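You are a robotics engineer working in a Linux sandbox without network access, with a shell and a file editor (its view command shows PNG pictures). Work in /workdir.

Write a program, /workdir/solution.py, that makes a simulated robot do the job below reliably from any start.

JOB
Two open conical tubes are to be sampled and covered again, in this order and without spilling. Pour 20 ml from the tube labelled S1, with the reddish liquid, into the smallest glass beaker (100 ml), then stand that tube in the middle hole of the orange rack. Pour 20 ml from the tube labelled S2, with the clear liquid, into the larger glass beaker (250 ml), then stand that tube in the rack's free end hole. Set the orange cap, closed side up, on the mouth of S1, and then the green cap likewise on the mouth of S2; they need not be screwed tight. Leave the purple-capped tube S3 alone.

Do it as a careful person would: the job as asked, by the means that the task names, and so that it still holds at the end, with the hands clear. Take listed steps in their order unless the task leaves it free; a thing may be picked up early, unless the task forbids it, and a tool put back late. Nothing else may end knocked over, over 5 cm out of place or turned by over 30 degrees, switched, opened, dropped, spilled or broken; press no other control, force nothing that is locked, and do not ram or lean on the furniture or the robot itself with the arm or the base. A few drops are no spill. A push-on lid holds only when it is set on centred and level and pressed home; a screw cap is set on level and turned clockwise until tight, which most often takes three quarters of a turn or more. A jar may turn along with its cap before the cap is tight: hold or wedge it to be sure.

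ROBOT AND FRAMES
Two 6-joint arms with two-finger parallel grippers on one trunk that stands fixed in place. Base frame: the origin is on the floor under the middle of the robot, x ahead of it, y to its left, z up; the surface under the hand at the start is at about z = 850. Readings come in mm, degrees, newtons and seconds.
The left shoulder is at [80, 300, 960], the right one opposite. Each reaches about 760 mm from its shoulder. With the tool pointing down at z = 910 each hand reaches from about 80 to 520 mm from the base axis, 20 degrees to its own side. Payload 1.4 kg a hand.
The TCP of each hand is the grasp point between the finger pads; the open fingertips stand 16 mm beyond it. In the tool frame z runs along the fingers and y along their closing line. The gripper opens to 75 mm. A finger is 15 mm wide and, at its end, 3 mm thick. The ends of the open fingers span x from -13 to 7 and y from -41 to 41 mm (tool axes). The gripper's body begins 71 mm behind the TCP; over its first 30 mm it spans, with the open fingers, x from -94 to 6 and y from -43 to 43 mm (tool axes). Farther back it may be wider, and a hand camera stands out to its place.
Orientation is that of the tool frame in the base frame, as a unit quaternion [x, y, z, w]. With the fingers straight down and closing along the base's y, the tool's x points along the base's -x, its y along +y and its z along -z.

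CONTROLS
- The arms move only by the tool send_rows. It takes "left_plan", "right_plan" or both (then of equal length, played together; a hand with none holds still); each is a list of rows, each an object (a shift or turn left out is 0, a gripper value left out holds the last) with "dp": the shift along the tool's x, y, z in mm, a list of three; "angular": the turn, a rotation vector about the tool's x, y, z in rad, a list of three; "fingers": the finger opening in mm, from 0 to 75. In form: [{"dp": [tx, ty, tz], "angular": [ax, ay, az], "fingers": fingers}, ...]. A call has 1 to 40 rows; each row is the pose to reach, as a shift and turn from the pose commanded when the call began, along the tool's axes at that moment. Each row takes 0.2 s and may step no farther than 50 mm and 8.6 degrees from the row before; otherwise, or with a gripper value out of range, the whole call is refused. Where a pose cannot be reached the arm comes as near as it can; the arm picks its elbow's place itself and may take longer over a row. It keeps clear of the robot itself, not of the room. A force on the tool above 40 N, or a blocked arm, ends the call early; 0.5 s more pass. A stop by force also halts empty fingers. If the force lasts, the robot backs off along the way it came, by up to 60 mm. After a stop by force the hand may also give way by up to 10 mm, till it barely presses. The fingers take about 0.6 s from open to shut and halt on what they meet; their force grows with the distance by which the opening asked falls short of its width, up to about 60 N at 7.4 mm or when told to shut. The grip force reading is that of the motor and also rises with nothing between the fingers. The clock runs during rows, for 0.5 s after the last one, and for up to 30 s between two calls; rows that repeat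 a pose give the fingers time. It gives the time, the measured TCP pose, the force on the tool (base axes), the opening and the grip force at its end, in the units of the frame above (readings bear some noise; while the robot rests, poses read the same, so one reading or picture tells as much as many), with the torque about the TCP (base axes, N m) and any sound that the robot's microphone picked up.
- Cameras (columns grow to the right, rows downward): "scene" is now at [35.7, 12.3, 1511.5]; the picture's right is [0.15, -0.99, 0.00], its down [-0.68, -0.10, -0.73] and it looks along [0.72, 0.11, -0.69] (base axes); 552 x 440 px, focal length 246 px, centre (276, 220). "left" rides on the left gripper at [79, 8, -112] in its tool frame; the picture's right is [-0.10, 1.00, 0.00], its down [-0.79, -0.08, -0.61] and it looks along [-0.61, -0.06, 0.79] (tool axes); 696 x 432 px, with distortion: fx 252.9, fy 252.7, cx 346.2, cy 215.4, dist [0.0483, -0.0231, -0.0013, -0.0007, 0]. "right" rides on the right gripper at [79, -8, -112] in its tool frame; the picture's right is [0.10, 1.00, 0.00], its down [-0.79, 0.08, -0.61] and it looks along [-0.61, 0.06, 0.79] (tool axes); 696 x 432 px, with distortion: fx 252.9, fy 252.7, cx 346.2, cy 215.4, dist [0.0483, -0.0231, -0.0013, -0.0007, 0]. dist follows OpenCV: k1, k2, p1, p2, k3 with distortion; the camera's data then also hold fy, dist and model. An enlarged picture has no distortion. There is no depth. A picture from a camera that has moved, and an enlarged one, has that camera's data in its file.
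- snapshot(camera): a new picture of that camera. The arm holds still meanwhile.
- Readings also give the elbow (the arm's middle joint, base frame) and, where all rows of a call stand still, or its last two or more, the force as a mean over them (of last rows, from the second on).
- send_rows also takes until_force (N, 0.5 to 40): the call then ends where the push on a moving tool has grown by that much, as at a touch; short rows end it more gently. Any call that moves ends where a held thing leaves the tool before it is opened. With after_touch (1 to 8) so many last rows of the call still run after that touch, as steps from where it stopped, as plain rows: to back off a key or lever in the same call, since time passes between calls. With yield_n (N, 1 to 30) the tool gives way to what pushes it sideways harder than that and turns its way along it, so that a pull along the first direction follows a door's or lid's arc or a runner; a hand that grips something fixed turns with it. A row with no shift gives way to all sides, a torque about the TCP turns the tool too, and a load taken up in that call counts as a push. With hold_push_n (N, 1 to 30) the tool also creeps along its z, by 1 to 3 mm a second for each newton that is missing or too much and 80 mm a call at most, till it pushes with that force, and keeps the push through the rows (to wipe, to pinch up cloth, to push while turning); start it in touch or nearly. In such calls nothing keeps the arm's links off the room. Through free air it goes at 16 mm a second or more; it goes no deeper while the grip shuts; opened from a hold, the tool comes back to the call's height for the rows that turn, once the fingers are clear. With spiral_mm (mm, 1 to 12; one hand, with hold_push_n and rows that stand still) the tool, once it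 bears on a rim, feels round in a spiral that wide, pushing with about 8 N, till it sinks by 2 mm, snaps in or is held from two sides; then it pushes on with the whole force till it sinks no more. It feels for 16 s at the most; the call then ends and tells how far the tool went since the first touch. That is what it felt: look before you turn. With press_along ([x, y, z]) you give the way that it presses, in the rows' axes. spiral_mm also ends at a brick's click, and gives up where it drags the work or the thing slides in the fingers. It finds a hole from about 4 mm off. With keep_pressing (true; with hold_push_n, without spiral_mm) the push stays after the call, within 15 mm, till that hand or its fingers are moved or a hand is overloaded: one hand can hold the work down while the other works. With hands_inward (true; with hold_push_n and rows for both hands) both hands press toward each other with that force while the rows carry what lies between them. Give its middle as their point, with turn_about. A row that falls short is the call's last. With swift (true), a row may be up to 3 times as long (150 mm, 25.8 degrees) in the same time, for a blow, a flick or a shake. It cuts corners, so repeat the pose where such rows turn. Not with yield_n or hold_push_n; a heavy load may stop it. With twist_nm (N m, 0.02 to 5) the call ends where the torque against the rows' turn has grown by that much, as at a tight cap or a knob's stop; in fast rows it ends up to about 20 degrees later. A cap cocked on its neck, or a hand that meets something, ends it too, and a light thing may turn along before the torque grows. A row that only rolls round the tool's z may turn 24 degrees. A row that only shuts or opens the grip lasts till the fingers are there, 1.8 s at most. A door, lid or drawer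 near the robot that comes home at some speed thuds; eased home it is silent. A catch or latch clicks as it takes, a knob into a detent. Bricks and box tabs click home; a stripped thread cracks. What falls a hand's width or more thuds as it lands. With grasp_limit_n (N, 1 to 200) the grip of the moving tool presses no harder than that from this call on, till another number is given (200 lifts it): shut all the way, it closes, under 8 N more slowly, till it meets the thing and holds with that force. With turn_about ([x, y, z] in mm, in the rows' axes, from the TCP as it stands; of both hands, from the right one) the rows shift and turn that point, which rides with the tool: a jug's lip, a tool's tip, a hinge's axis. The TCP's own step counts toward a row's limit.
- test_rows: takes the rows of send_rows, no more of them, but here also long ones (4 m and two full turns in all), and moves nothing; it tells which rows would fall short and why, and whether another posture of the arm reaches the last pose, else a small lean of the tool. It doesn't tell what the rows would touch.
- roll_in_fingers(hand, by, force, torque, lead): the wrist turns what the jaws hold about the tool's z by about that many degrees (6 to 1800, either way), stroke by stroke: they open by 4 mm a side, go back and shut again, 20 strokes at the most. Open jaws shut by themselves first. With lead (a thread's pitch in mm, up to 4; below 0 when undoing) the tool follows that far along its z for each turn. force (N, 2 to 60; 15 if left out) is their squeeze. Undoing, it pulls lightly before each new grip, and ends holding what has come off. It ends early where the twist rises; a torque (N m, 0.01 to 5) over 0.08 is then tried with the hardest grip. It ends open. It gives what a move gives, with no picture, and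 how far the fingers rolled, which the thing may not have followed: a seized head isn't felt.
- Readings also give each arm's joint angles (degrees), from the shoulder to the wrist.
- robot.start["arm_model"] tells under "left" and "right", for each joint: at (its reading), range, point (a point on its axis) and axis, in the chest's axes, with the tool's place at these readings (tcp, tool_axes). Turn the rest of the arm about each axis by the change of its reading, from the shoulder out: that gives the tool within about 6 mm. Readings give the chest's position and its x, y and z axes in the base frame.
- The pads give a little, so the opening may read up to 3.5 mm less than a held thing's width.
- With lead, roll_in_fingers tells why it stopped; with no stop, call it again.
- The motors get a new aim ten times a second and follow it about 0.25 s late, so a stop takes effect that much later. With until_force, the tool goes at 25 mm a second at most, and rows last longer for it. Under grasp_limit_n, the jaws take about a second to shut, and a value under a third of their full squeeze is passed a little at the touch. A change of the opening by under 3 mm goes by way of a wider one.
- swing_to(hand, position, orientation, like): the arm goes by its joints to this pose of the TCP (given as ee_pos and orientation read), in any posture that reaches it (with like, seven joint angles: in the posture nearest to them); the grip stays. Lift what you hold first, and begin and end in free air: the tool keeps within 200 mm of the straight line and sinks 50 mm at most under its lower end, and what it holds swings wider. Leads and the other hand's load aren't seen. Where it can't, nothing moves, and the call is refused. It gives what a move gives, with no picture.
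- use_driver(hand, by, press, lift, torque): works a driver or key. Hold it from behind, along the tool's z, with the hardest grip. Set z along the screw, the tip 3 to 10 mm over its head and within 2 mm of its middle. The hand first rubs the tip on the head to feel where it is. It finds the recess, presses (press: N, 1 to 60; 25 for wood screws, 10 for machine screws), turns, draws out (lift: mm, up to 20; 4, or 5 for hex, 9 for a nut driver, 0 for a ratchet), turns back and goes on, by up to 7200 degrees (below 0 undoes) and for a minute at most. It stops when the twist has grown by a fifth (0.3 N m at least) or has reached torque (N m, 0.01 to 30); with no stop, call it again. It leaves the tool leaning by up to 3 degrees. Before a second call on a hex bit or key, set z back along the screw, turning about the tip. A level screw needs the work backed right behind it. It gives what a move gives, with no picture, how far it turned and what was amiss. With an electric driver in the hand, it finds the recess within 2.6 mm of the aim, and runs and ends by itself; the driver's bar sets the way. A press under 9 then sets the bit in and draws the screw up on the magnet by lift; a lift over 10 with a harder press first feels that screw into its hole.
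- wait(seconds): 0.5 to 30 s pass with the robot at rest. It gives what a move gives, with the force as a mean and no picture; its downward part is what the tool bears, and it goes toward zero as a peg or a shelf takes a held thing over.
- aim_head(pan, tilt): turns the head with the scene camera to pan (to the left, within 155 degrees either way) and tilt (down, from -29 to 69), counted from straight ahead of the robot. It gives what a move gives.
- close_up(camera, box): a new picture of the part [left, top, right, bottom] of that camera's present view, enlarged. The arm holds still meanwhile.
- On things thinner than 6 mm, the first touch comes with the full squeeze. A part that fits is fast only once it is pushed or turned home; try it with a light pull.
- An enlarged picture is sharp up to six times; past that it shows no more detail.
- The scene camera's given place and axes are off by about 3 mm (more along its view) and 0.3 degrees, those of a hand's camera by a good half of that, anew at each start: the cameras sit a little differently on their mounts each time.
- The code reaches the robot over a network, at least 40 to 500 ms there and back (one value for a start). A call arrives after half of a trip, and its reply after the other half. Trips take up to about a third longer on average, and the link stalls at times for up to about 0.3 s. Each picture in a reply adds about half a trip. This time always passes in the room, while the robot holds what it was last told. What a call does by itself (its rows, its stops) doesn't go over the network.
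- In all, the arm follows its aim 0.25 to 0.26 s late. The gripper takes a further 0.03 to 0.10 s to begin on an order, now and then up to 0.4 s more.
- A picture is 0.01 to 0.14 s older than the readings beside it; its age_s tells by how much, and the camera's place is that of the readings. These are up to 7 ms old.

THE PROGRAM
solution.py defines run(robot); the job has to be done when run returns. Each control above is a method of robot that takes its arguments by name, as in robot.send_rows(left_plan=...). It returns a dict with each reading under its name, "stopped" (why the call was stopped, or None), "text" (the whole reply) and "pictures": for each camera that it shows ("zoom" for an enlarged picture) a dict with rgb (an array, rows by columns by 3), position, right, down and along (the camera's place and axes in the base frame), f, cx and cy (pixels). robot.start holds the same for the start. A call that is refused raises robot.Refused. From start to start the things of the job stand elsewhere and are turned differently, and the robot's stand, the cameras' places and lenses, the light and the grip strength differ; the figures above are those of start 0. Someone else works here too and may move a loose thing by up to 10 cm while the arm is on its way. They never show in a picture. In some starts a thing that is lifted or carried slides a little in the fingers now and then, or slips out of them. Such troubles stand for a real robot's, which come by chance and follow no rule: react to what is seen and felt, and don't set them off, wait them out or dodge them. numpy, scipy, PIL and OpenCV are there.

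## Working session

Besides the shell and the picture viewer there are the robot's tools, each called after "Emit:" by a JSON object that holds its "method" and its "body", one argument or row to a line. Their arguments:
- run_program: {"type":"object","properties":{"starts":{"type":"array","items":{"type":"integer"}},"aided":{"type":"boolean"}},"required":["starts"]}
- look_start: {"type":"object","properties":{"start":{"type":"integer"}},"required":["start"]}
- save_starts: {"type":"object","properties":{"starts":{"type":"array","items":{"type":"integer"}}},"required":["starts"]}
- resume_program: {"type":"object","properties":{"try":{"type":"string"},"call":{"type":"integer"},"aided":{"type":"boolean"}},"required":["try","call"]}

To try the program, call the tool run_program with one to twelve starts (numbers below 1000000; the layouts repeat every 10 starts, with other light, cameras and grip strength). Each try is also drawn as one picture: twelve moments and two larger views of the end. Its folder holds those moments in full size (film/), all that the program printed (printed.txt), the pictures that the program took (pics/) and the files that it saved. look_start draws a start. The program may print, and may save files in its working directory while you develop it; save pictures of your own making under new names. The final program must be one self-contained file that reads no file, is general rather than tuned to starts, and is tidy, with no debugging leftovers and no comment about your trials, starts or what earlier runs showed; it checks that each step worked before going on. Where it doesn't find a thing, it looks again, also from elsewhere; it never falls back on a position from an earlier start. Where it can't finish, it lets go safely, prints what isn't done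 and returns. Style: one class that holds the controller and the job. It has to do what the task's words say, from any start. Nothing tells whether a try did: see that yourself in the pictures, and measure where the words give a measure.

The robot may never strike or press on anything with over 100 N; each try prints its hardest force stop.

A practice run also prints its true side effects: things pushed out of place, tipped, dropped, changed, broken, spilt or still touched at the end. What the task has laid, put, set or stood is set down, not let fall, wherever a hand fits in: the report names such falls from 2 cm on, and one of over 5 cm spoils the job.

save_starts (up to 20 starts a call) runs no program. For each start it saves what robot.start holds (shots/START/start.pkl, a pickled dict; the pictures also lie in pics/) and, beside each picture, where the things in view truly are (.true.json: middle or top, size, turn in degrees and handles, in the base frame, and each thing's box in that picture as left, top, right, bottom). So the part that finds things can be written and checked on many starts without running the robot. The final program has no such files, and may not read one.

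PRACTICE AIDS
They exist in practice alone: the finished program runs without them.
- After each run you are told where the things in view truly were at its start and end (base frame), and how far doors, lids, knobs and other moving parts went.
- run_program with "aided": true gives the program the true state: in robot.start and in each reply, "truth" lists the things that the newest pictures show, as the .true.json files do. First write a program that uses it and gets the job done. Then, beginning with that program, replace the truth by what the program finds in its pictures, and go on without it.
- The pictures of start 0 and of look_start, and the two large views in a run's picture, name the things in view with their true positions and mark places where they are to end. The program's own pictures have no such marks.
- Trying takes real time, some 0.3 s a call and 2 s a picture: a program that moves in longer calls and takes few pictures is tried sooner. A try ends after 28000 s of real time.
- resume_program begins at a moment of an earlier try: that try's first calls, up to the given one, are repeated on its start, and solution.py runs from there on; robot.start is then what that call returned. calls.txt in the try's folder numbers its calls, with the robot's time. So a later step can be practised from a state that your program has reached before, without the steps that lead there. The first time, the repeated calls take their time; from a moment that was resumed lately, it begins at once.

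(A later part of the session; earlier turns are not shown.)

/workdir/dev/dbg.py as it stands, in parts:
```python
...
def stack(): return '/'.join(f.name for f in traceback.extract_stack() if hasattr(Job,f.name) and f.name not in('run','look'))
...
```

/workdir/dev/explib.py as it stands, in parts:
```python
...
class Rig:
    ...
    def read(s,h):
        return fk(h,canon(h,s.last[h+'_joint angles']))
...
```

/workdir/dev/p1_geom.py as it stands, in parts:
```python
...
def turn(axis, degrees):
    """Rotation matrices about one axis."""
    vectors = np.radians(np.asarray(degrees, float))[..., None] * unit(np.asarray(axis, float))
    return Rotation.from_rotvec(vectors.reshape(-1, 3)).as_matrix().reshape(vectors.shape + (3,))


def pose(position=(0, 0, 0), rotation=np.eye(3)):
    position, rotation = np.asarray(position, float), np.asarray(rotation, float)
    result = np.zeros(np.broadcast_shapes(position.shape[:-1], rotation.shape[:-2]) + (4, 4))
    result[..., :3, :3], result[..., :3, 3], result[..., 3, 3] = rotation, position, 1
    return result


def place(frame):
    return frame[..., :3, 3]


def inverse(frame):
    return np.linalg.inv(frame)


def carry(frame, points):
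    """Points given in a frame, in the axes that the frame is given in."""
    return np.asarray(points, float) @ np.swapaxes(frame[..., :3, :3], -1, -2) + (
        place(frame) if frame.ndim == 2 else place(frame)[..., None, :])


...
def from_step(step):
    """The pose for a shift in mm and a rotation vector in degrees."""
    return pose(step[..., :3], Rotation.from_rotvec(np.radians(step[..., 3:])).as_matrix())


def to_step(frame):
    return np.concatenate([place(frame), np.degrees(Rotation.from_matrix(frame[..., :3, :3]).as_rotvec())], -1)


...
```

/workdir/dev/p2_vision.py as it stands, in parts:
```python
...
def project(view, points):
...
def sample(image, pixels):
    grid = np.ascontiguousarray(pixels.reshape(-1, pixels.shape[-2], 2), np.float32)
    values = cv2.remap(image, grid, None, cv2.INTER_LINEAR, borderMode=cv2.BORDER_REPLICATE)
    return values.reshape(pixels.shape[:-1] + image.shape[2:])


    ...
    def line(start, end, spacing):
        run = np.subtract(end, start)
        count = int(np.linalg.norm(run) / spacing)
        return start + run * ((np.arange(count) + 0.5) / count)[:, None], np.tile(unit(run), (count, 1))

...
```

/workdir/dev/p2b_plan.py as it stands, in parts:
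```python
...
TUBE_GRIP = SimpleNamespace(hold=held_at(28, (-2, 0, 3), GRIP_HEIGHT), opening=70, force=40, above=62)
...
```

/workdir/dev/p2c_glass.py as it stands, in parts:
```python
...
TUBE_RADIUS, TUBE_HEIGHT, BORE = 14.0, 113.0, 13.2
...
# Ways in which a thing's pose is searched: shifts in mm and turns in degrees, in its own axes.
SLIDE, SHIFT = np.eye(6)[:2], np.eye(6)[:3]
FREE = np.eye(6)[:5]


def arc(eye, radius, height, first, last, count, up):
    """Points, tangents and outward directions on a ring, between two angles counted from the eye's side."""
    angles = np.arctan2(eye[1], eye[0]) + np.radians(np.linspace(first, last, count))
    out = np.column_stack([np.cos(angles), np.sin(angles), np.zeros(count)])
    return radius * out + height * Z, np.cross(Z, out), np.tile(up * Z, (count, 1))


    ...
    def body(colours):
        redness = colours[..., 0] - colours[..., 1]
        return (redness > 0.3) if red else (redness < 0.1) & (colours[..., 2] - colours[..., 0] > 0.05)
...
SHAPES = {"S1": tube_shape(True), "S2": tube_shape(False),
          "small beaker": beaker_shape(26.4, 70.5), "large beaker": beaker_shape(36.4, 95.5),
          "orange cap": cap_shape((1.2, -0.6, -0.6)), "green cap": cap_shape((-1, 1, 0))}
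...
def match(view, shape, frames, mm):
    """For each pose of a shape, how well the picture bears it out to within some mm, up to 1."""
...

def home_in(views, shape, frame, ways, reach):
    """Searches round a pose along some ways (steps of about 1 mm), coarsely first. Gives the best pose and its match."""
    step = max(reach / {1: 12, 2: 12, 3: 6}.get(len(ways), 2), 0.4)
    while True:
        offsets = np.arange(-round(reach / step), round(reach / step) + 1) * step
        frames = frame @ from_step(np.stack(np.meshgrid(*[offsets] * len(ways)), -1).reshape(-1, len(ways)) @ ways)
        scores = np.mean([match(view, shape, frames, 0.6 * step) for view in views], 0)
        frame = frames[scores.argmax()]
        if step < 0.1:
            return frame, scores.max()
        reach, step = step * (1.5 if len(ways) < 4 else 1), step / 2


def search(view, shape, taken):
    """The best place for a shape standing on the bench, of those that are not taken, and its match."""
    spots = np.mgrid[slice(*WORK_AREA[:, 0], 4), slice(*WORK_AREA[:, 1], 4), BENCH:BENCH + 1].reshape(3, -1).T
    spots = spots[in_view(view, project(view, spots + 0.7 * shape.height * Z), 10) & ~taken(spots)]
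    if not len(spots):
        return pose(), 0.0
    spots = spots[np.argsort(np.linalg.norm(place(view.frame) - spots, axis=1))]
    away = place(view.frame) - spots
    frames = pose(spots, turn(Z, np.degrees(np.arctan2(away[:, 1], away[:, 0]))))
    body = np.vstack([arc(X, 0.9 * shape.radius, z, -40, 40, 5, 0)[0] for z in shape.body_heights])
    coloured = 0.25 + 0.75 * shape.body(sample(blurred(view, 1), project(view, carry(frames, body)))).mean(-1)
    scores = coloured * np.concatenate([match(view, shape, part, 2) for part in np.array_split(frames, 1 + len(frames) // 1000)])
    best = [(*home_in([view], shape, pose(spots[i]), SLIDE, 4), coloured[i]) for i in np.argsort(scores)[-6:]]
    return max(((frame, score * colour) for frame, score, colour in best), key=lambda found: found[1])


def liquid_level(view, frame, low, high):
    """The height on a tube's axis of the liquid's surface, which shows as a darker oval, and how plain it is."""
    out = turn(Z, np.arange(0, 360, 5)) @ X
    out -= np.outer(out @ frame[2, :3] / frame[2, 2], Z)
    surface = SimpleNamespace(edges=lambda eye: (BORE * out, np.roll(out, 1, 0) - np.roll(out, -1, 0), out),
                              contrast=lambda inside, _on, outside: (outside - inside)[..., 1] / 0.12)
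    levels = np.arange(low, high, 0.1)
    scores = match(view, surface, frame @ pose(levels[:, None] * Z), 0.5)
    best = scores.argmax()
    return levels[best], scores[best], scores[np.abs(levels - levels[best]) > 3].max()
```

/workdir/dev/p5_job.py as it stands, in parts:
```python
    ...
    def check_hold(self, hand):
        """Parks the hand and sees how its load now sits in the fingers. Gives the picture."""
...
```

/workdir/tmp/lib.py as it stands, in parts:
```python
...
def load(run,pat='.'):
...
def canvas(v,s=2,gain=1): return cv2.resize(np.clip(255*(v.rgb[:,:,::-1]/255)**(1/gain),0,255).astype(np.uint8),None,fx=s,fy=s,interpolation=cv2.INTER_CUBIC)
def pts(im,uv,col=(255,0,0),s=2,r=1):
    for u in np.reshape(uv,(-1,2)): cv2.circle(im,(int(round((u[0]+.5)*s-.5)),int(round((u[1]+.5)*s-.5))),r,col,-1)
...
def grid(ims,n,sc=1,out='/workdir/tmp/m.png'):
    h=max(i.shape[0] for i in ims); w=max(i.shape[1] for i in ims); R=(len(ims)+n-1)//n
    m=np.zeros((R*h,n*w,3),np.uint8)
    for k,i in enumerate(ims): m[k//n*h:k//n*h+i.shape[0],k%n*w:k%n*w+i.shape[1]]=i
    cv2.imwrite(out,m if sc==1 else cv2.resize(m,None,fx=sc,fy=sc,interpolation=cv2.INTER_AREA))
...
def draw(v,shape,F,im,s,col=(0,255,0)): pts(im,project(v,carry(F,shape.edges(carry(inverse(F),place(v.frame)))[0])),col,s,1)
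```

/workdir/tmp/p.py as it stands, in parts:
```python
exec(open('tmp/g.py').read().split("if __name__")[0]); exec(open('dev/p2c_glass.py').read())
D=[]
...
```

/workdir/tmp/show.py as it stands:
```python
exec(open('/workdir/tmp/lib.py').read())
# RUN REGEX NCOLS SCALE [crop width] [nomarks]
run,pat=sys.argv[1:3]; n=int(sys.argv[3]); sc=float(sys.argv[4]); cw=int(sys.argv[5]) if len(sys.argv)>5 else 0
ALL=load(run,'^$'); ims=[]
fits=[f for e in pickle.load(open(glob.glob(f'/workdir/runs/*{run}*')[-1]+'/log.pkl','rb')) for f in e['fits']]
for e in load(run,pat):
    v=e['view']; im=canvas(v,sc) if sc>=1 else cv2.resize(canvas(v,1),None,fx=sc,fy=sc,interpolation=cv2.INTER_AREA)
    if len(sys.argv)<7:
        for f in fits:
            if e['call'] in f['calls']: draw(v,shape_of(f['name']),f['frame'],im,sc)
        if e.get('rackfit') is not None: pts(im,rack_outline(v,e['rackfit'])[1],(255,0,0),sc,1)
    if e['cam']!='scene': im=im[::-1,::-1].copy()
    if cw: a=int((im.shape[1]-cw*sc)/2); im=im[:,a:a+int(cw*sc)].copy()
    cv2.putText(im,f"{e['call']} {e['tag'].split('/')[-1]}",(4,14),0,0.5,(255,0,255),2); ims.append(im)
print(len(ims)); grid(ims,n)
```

View /workdir/start0/pics/000_scene.png

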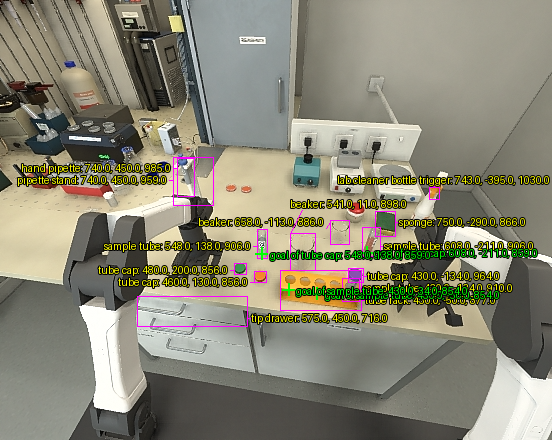

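```bash
cd /workdir && python3 tmp/show.py 012_start7 "z (level|above|tipped|.*check_hold.*'S)" 6 0.8 360 x && python3 - <<'E'
exec(open('/workdir/tmp/lib.py').read())
for e in load('012_start7',r"z (level|above|tipped|.*check_hold.*'S)"): print(e['label'])
E
```

```text
24
63 right z above S1 []
85 right z dispense/check_hold/check_hold ['S1']
87 right z level S1 40 ['S1']
101 right z tipped ['S1']
105 right z dispense/check_hold/check_hold ['S1']
107 right z level S1 40 ['S1']
148 right z tipped ['S1']
152 right z dispense/check_hold/check_hold ['S1']
154 right z level S1 40 ['S1']
230 left z above S2 []
259 left z dispense/check_hold/check_hold ['S2']
261 left z level S2 28 ['S2']
263 left z level S2 40 ['S2']
265 left z level S2 68 ['S2']
282 left z tipped ['S2']
286 left z dispense/check_hold/check_hold ['S2']
288 left z level S2 28 ['S2']
290 left z level S2 40 ['S2']
292 left z level S2 68 ['S2']
309 left z tipped ['S2']
313 left z dispense/check_hold/check_hold ['S2']
315 left z level S2 28 ['S2']
317 left z level S2 40 ['S2']
319 left z level S2 68 ['S2']
```

View /workdir/tmp/m.png

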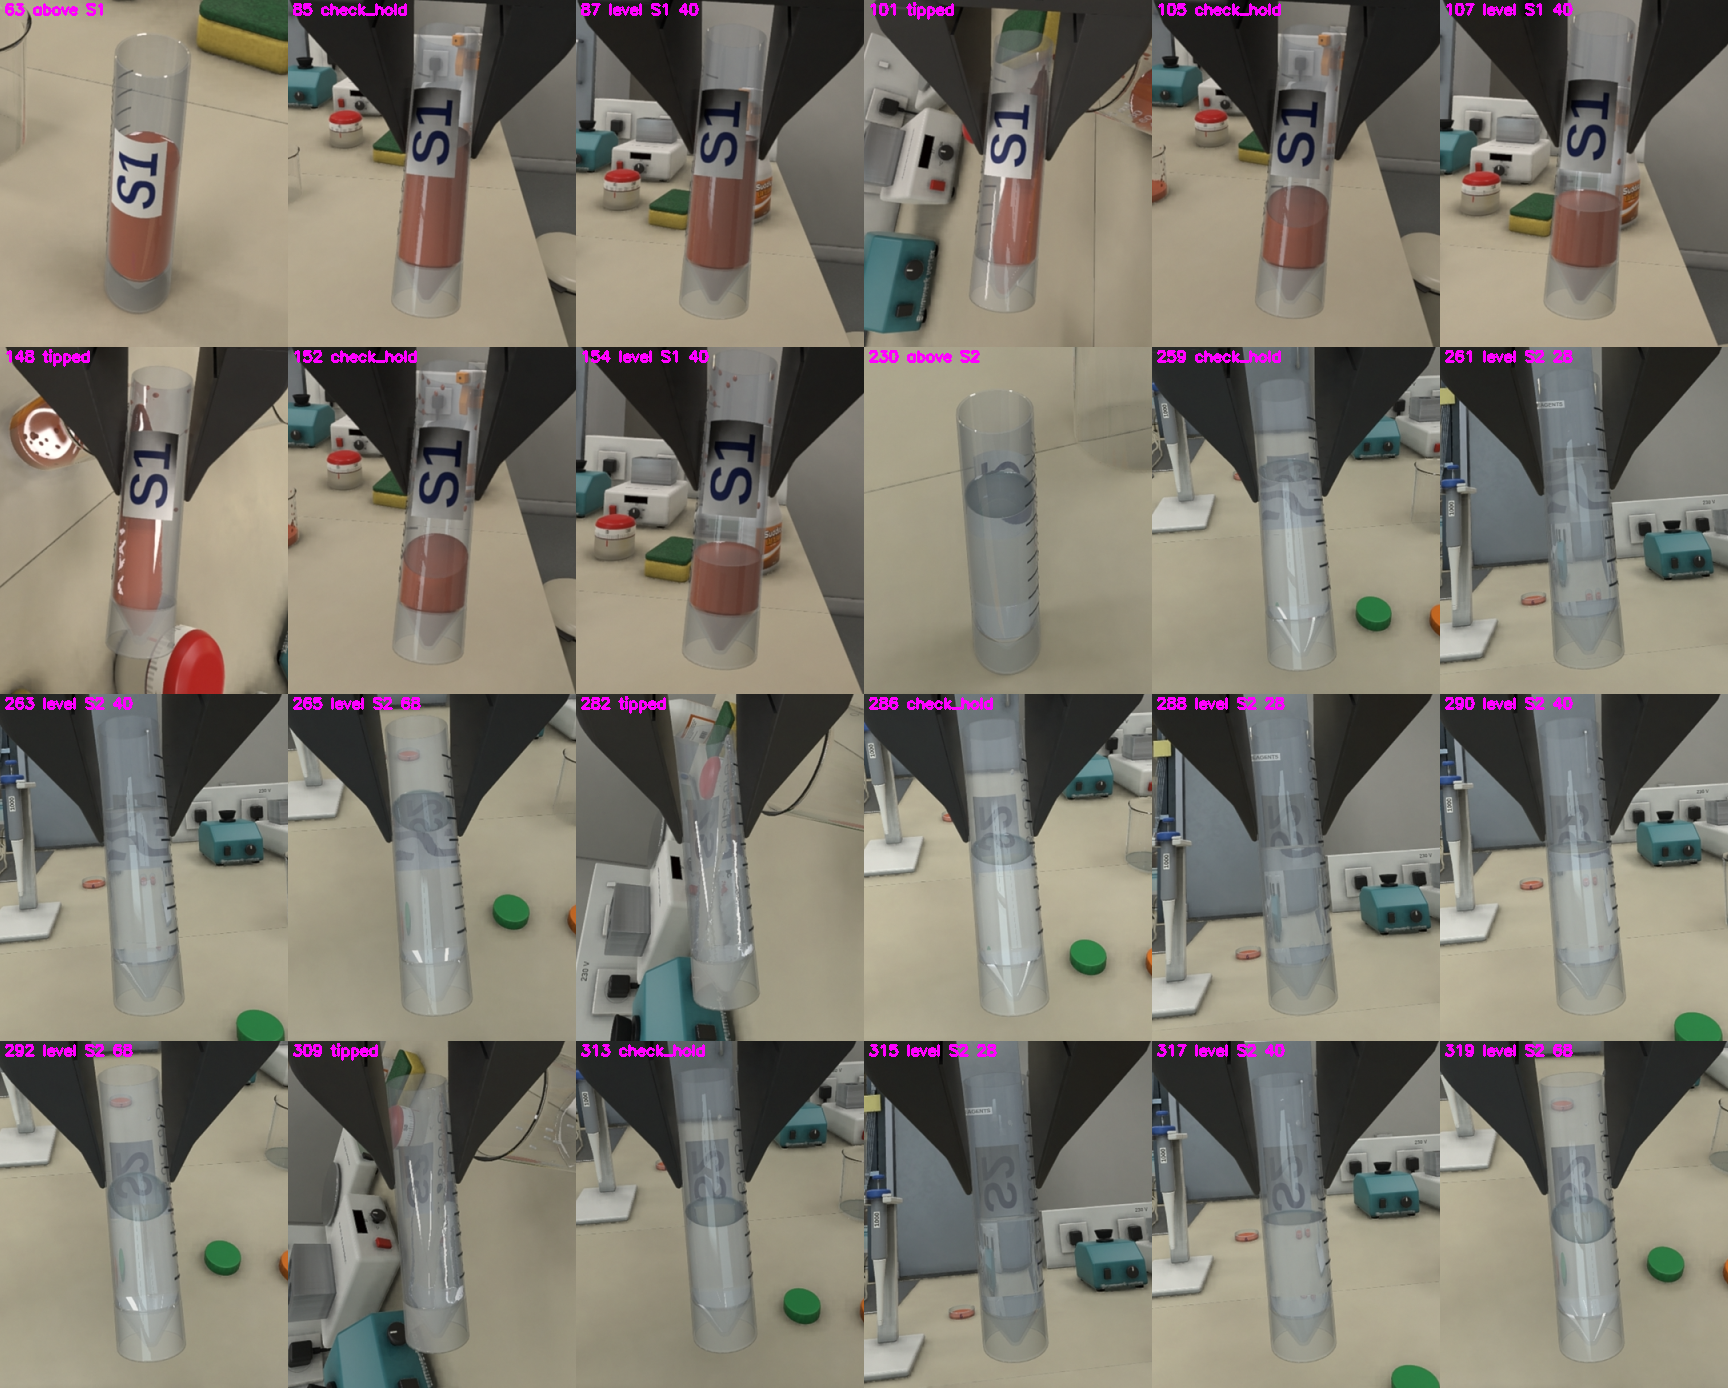

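```bash
cd /workdir && python3 tmp/show.py 012_start7 "^(97|111|125|144|278|305|296|121|399|413|522|532) " 4 0.65
```

```text
12
```

View /workdir/tmp/m.png

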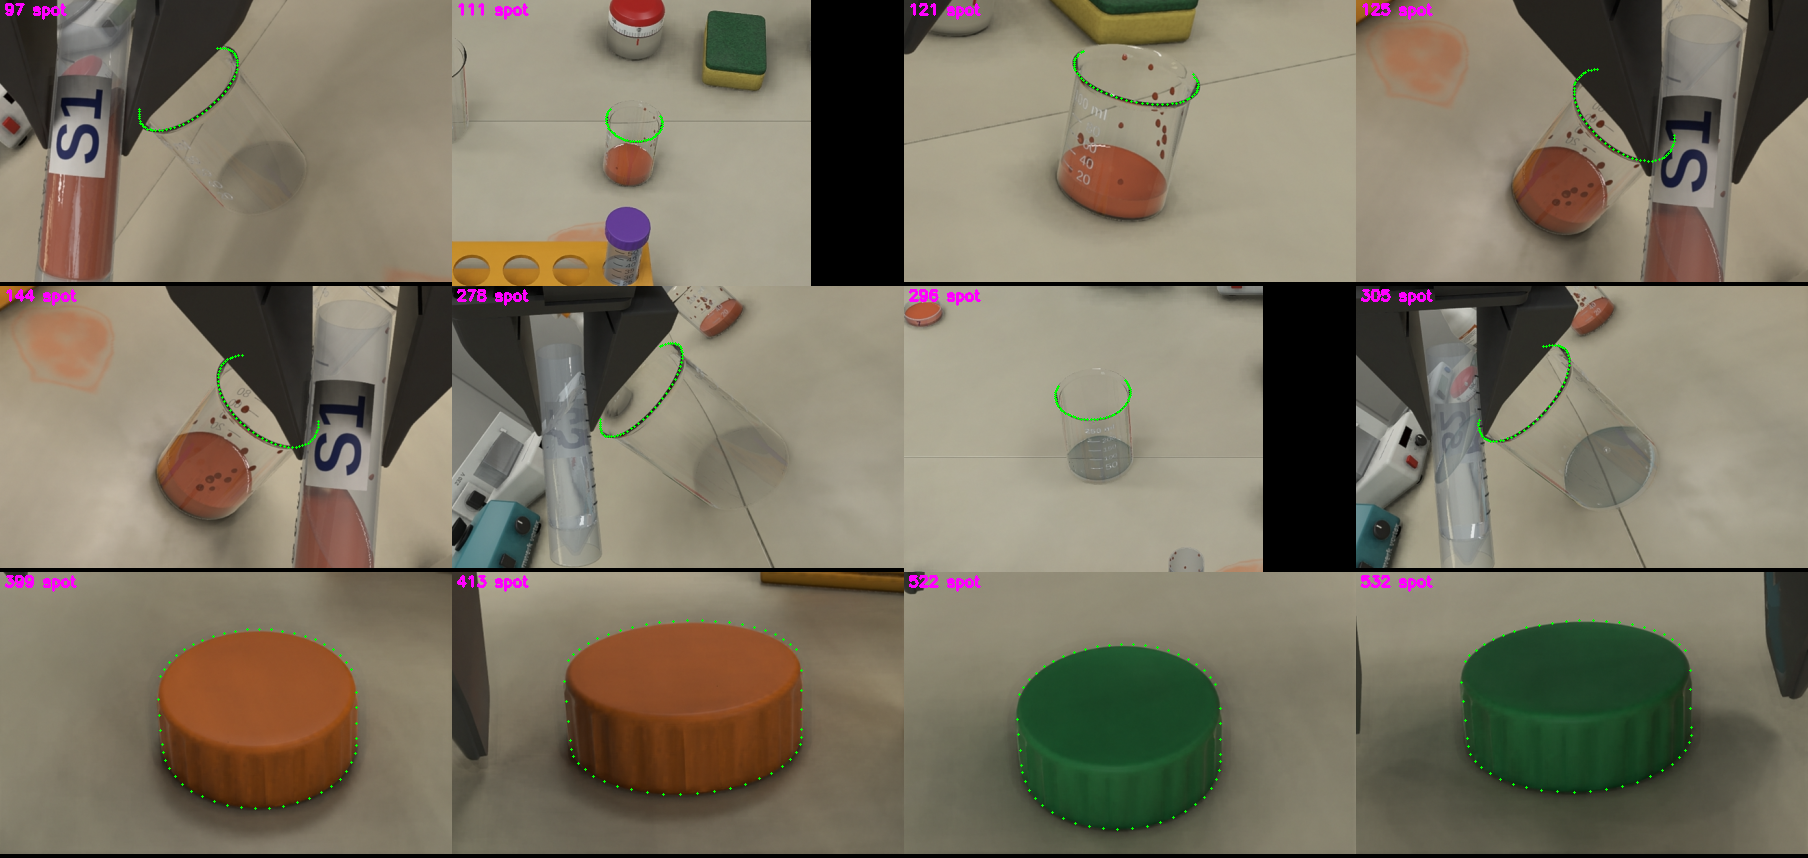

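```bash
cd /workdir && cat > tmp/s.py <<'E'
exec(open('/workdir/tmp/lib.py').read())
ims=[]
for e in load('012_start7',r"^(121|140|165) "):
    v=e['view']; F=e['fits'][-1]['frame']; 
    F,sc=home_in([v],SHAPES['small beaker'],F,SLIDE,2)
    s=2.6; im=canvas(v,s)
    eye=carry(inverse(F),place(v.frame))
    for z in (0,5,10,15): pts(im,project(v,carry(F,arc(eye,25,z,0,90,10,0)[0])),(0,255,0),s,1)
    for z in (0,5,10,15): pts(im,project(v,carry(F,arc(eye,25,z,150,210,7,0)[0])),(255,0,0),s,1)
    c=(project(v,place(F)+30*Z)*s).astype(int); im=im[max(0,c[1]-380):c[1]+380,c[0]-330:c[0]+330]
    ims.append(im[::-1,::-1] if e['cam']!='scene' else im)
grid(ims,3)
E
python3 tmp/s.py; grep -A3 -i beaker shots/7/pics/*scene*.true.json | head -0; python3 -c "
import json,glob
for f in glob.glob('/workdir/shots/7/**/*scene*.true.json',recursive=True):
    d=json.load(open(f)); 
    for t in (d if isinstance(d,list) else d.get('things',d)):
        if 'beaker' in str(t) or 'tube' in str(t): print(t)
"
```

```text
{'name': 'sample tube', 'centre': [531.0, -212.0, 906.0], 'size': [29.0, 28.0, 113.0], 'yaw': 173.0, 'tilt': 0, 'foot_top_z': [850.0, 963.0], 'box': [307, 192, 319, 219]}
{'name': 'beaker', 'centre': [589.0, -108.0, 886.0], 'size': [55.0, 55.0, 71.0], 'yaw': -177.0, 'tilt': 0, 'foot_top_z': [850.0, 921.0], 'box': [274, 190, 289, 212]}
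{'name': 'tube rack hole 3', 'top': [430.0, 0.0, 854.0], 'size': [32.0, 32.0], 'yaw': -90.0}
{'name': 'sample tube', 'centre': [541.0, 204.0, 906.0], 'size': [29.0, 28.0, 113.0], 'yaw': -24.0, 'tilt': 0, 'foot_top_z': [850.0, 963.0], 'box': [186, 202, 204, 229]}
{'name': 'beaker', 'centre': [651.0, 91.0, 898.0], 'size': [75.0, 75.0, 96.0], 'yaw': -77.0, 'tilt': 0, 'foot_top_z': [850.0, 946.0], 'box': [216, 177, 239, 207]}
{'name': 'tube rack hole 1', 'top': [430.0, 84.0, 854.0], 'size': [32.0, 32.0], 'yaw': -90.0}
{'name': 'tube cap', 'centre': [460.0, 180.0, 856.0], 'size': [35.0, 35.0, 12.0], 'yaw': -90.0, 'tilt': 0, 'foot_top_z': [850.0, 862.0], 'box': [199, 238, 210, 248]}
{'name': 'tube cap', 'centre': [480.0, 250.0, 856.0], 'size': [35.0, 35.0, 12.0], 'yaw': -90.0, 'tilt': 0, 'foot_top_z': [850.0, 862.0], 'box': [179, 235, 190, 245]}
{'name': 'sample tube', 'centre': [430.0, -84.0, 910.0], 'size': [29.0, 28.0, 113.0], 'yaw': -90.0, 'tilt': 0, 'foot_top_z': [854.0, 967.0], 'box': [278, 226, 287, 245]}
{'name': 'tube cap', 'centre': [430.0, -84.0, 964.0], 'size': [35.0, 35.0, 12.0], 'yaw': -90.0, 'tilt': 0, 'foot_top_z': [958.0, 970.0], 'box': [277, 217, 288, 228]}
{'name': 'tube rack', 'centre': [430.0, 0.0, 877.0], 'size': [220.0, 72.0, 55.0], 'yaw': -90.0, 'tilt': 0, 'foot_top_z': [850.0, 905.0], 'box': [222, 225, 291, 258]}
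```

View /workdir/tmp/m.png

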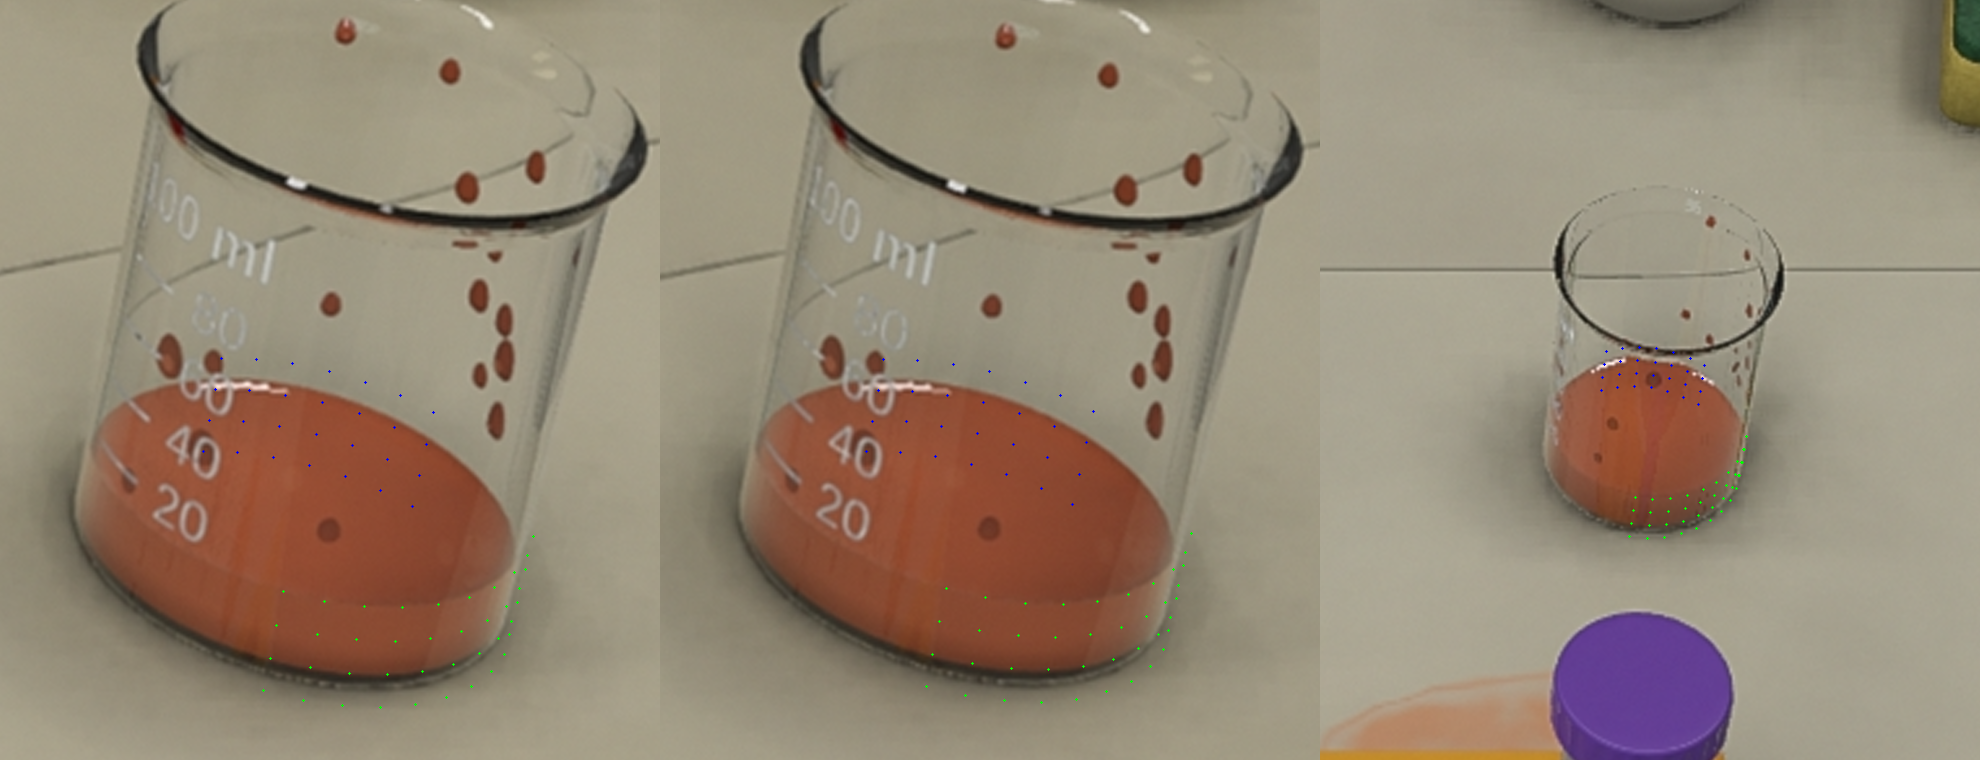

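```bash
cd /workdir && cat > tmp/s.py <<'E'
exec(open('/workdir/tmp/lib.py').read())
ims=[]
for e in load('012_start7',r"^(121) "):
    v=e['view']; F=e['fits'][-1]['frame']; 
    F,sc=home_in([v],SHAPES['small beaker'],F,SHIFT,3); print(F[:3,3],sc)
    eye=carry(inverse(F),place(v.frame)); print(eye)
    im=canvas(v,2.6)
    for r,z in ((24,0),(24,12),(24,50)): pts(im,project(v,carry(F,arc(eye,r,z,0,360,37,0)[0])),(0,255,0),2.6,1)
    c=(project(v,place(F)+30*Z)*2.6).astype(int); ims.append(im[max(0,c[1]-380):c[1]+380,c[0]-330:c[0]+330][::-1,::-1])
    for r in (23,24,25):
        zs=np.arange(72,-4,-.1); P=np.array([arc(eye,r,z,-85,85,500,0)[0] for z in zs])
        u=np.clip(sample(v.rgb,project(v,carry(F,P)))[...,::-1]*1.3,0,255).astype(np.uint8).copy()
        for z in range(0,71,5): y=int((72-z)*10); cv2.line(u,(0,y),(12,y),(0,255,0)); cv2.putText(u,str(z),(14,y+4),0,.4,(0,255,0))
        ims.append(u)
grid(ims,4,.8)
E
python3 tmp/s.py
```

```text
[ 581.91 -105.    849.94] 0.67398745
[-301.18  305.82  305.7 ]
```

View /workdir/tmp/m.png

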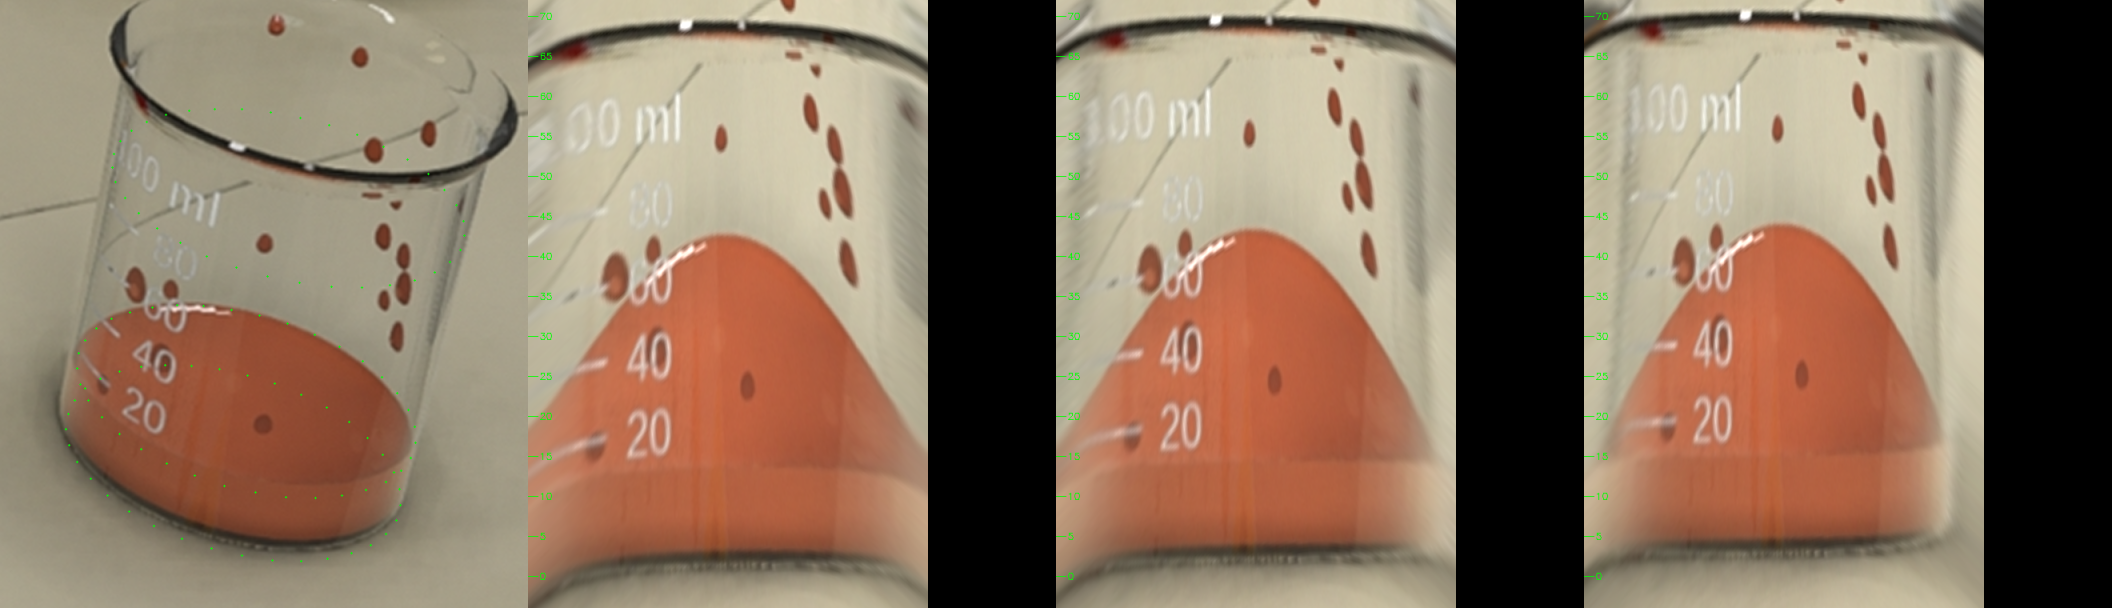

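```bash
cd /workdir && cp -r dev old/dev_ctx3 && python3 - <<'E'
import re
s=open('dev/p2c_glass.py').read()
s=s.replace('''SLIDE, SHIFT = np.eye(6)[:2], np.eye(6)[:3]
FREE = np.eye(6)[:5]
''','''SLIDE, SHIFT, FREE = np.eye(6)[:2], np.eye(6)[:3], np.eye(6)[:5]
''')
a=s.index('def home_in'); b=s.index('def search')
s=s[:a]+'''def home_in(views, shape, frame, ways, reach):
    """Searches round a pose along some ways (steps of about 1 mm), coarsely first. Gives the best pose and its match."""
    step = max(reach / {2: 12, 3: 6}.get(len(ways), 2), 0.4)
    while True:
        offsets = np.arange(-round(reach / step), round(reach / step) + 1) * step
        frames = frame @ from_step(np.stack(np.meshgrid(*[offsets] * len(ways)), -1).reshape(-1, len(ways)) @ ways)
        scores = np.mean([match(view, shape, frames, 0.6 * step) for view in views], 0)
        frame = frames[scores.argmax()]
        if step < 0.1:
            return frame, scores.max()
        reach, step = (1.4 if len(ways) < 4 else 0.8) * step, (0.5 if len(ways) < 4 else 0.8) * step


def fit_held(views, shape, frame):
    """The same for a thing between the fingers, where it may have slid or swung about their closing line."""
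    swing = np.array([-np.radians(0.6 * shape.height), 0, 0, 0, 1, 0])
    slid, _ = home_in(views, shape, frame, np.array([0.6 * FREE[0], FREE[2], swing]), 14)
    return max((home_in(views, shape, guess, np.vstack([FREE[:3], 0.4 * FREE[3], swing]), 2) for guess in (frame, slid)),
               key=lambda found: found[1])


'''+s[b:]
a=s.index('def liquid_level')
s=s[:a]+'''def liquid_level(name, views, low, high):
    """The height on a tube's axis of the liquid's surface, which shows as a darker oval, and how plain it is."""
    def contrast(inside, _on, outside):
        return (outside - inside)[..., 1] / 0.12 * (SHAPES[name].body(inside) if name == "S1" else 1)

    levels, scores = np.arange(low, high, 0.1), 0
    for view in views:
        out = turn(Z, np.arange(0, 360, 5)) @ X
        out -= np.outer(out @ view.found[2, :3] / view.found[2, 2], Z)
        oval = SimpleNamespace(edges=lambda eye: (BORE * out, np.roll(out, 1, 0) - np.roll(out, -1, 0), out), contrast=contrast)
        scores += match(view, oval, view.found @ pose(levels[:, None] * Z), 0.5) / len(views)
    best = scores.argmax()
    return levels[best], scores[best], scores[np.abs(levels - levels[best]) > 3].max()
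'''
open('dev/p2c_glass.py','w').write(s)
E
cat > tmp/r.py <<'E'
exec(open('/workdir/tmp/lib.py').read())
L=load('012_start7',r"z (level S2 (68|40)|level S1|above|.*check_hold.*'S)")
ims=[]
for e in L:
    v=e['view']; h=e['cam']; n='S1' if 'S1' in e['label'] else 'S2'
    G=e['loose'][n] if 'above' in e['tag'] else e['tool'][h]@TUBE_GRIP.hold
    t=time.time(); F,sc=home_in([v],SHAPES[n],G,SHIFT,10) if 'above' in e['tag'] else fit_held([v],SHAPES[n],G); v.found=F
    lv=liquid_level(n,[v],22,95); print(e['call'],e['label'][-25:],round(sc,2),to_step(inverse(G)@F),np.array(lv),round(time.time()-t,1))
    im=canvas(v,1.1); out=turn(Z,np.arange(0,360,15))@X; out-=np.outer(out@F[2,:3]/F[2,2],Z)
    pts(im,project(v,carry(F,BORE*out+lv[0]*Z)),(0,255,255),1.1); draw(v,SHAPES[n],F,im,1.1); ims.append(im[::-1,::-1][:,280:490])
grid(ims,9)
E
python3 tmp/r.py
```

```text
63 63 right z above S1 [] 0.75 [-1.09 -1.15  0.31  0.    0.    0.  ] [65.5   0.2   0.16] 0.1
85 ck_hold/check_hold ['S1'] 0.68 [-0.05  0.41  0.09 -0.1  -0.69  0.01] [22.7   0.2   0.18] 0.4
87 ight z level S1 40 ['S1'] 0.65 [ 0.47  0.53  0.02 -0.02 -1.18 -0.  ] [45.    0.12  0.1 ] 0.4
105 ck_hold/check_hold ['S1'] 0.66 [ 1.33  0.68 -0.11  0.06 -1.59  0.  ] [22.7   0.21  0.09] 0.4
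107 ight z level S1 40 ['S1'] 0.64 [ 1.37  0.59 -0.1  -0.11 -1.62 -0.  ] [28.6   0.16  0.08] 0.4
152 ck_hold/check_hold ['S1'] 0.64 [ 2.6   0.58 -0.03 -0.05 -1.33 -0.  ] [22.7   0.22  0.11] 0.4
154 ight z level S1 40 ['S1'] 0.64 [ 2.38  0.57 -0.   -0.17 -1.16 -0.  ] [25.5   0.2   0.09] 0.4
230 230 left z above S2 [] 0.75 [-4.43  4.48 -1.61  0.    0.    0.  ] [75.7   0.64  0.24] 0.1
259 ck_hold/check_hold ['S2'] 0.55 [ 2.4   0.78 -5.23  1.15  4.65  0.01] [78.5   0.4   0.11] 0.4
263 left z level S2 40 ['S2'] 0.6 [ 3.91  0.55 -4.86  0.04 -2.31  0.  ] [57.8   0.49  0.26] 0.4
265 left z level S2 68 ['S2'] 0.69 [ 0.13  0.71 -3.61  0.58  1.32 -0.  ] [75.5   0.43  0.14] 0.4
286 ck_hold/check_hold ['S2'] 0.53 [ 3.96 -0.08 -4.96  0.04 -0.83  0.  ] [60.1   0.74  0.14] 0.4
290 left z level S2 40 ['S2'] 0.6 [ 4.65 -0.26 -5.53 -0.25 -0.4  -0.01] [60.9   0.24  0.13] 0.4
292 left z level S2 68 ['S2'] 0.66 [ 3.96 -0.09 -4.94  0.1  -0.9   0.  ] [59.8   0.67  0.09] 0.4
313 ck_hold/check_hold ['S2'] 0.5 [11.82 -0.2  -3.67 -0.44 -6.92 -0.02] [52.2   0.76  0.2 ] 0.4
317 left z level S2 40 ['S2'] 0.59 [12.37 -0.17 -4.37 -0.14 -5.52  0.01] [52.7   0.66  0.18] 0.4
319 left z level S2 68 ['S2'] 0.61 [14.15 -0.21 -4.76  0.12 -7.51  0.  ] [53.    0.79  0.15] 0.4
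```

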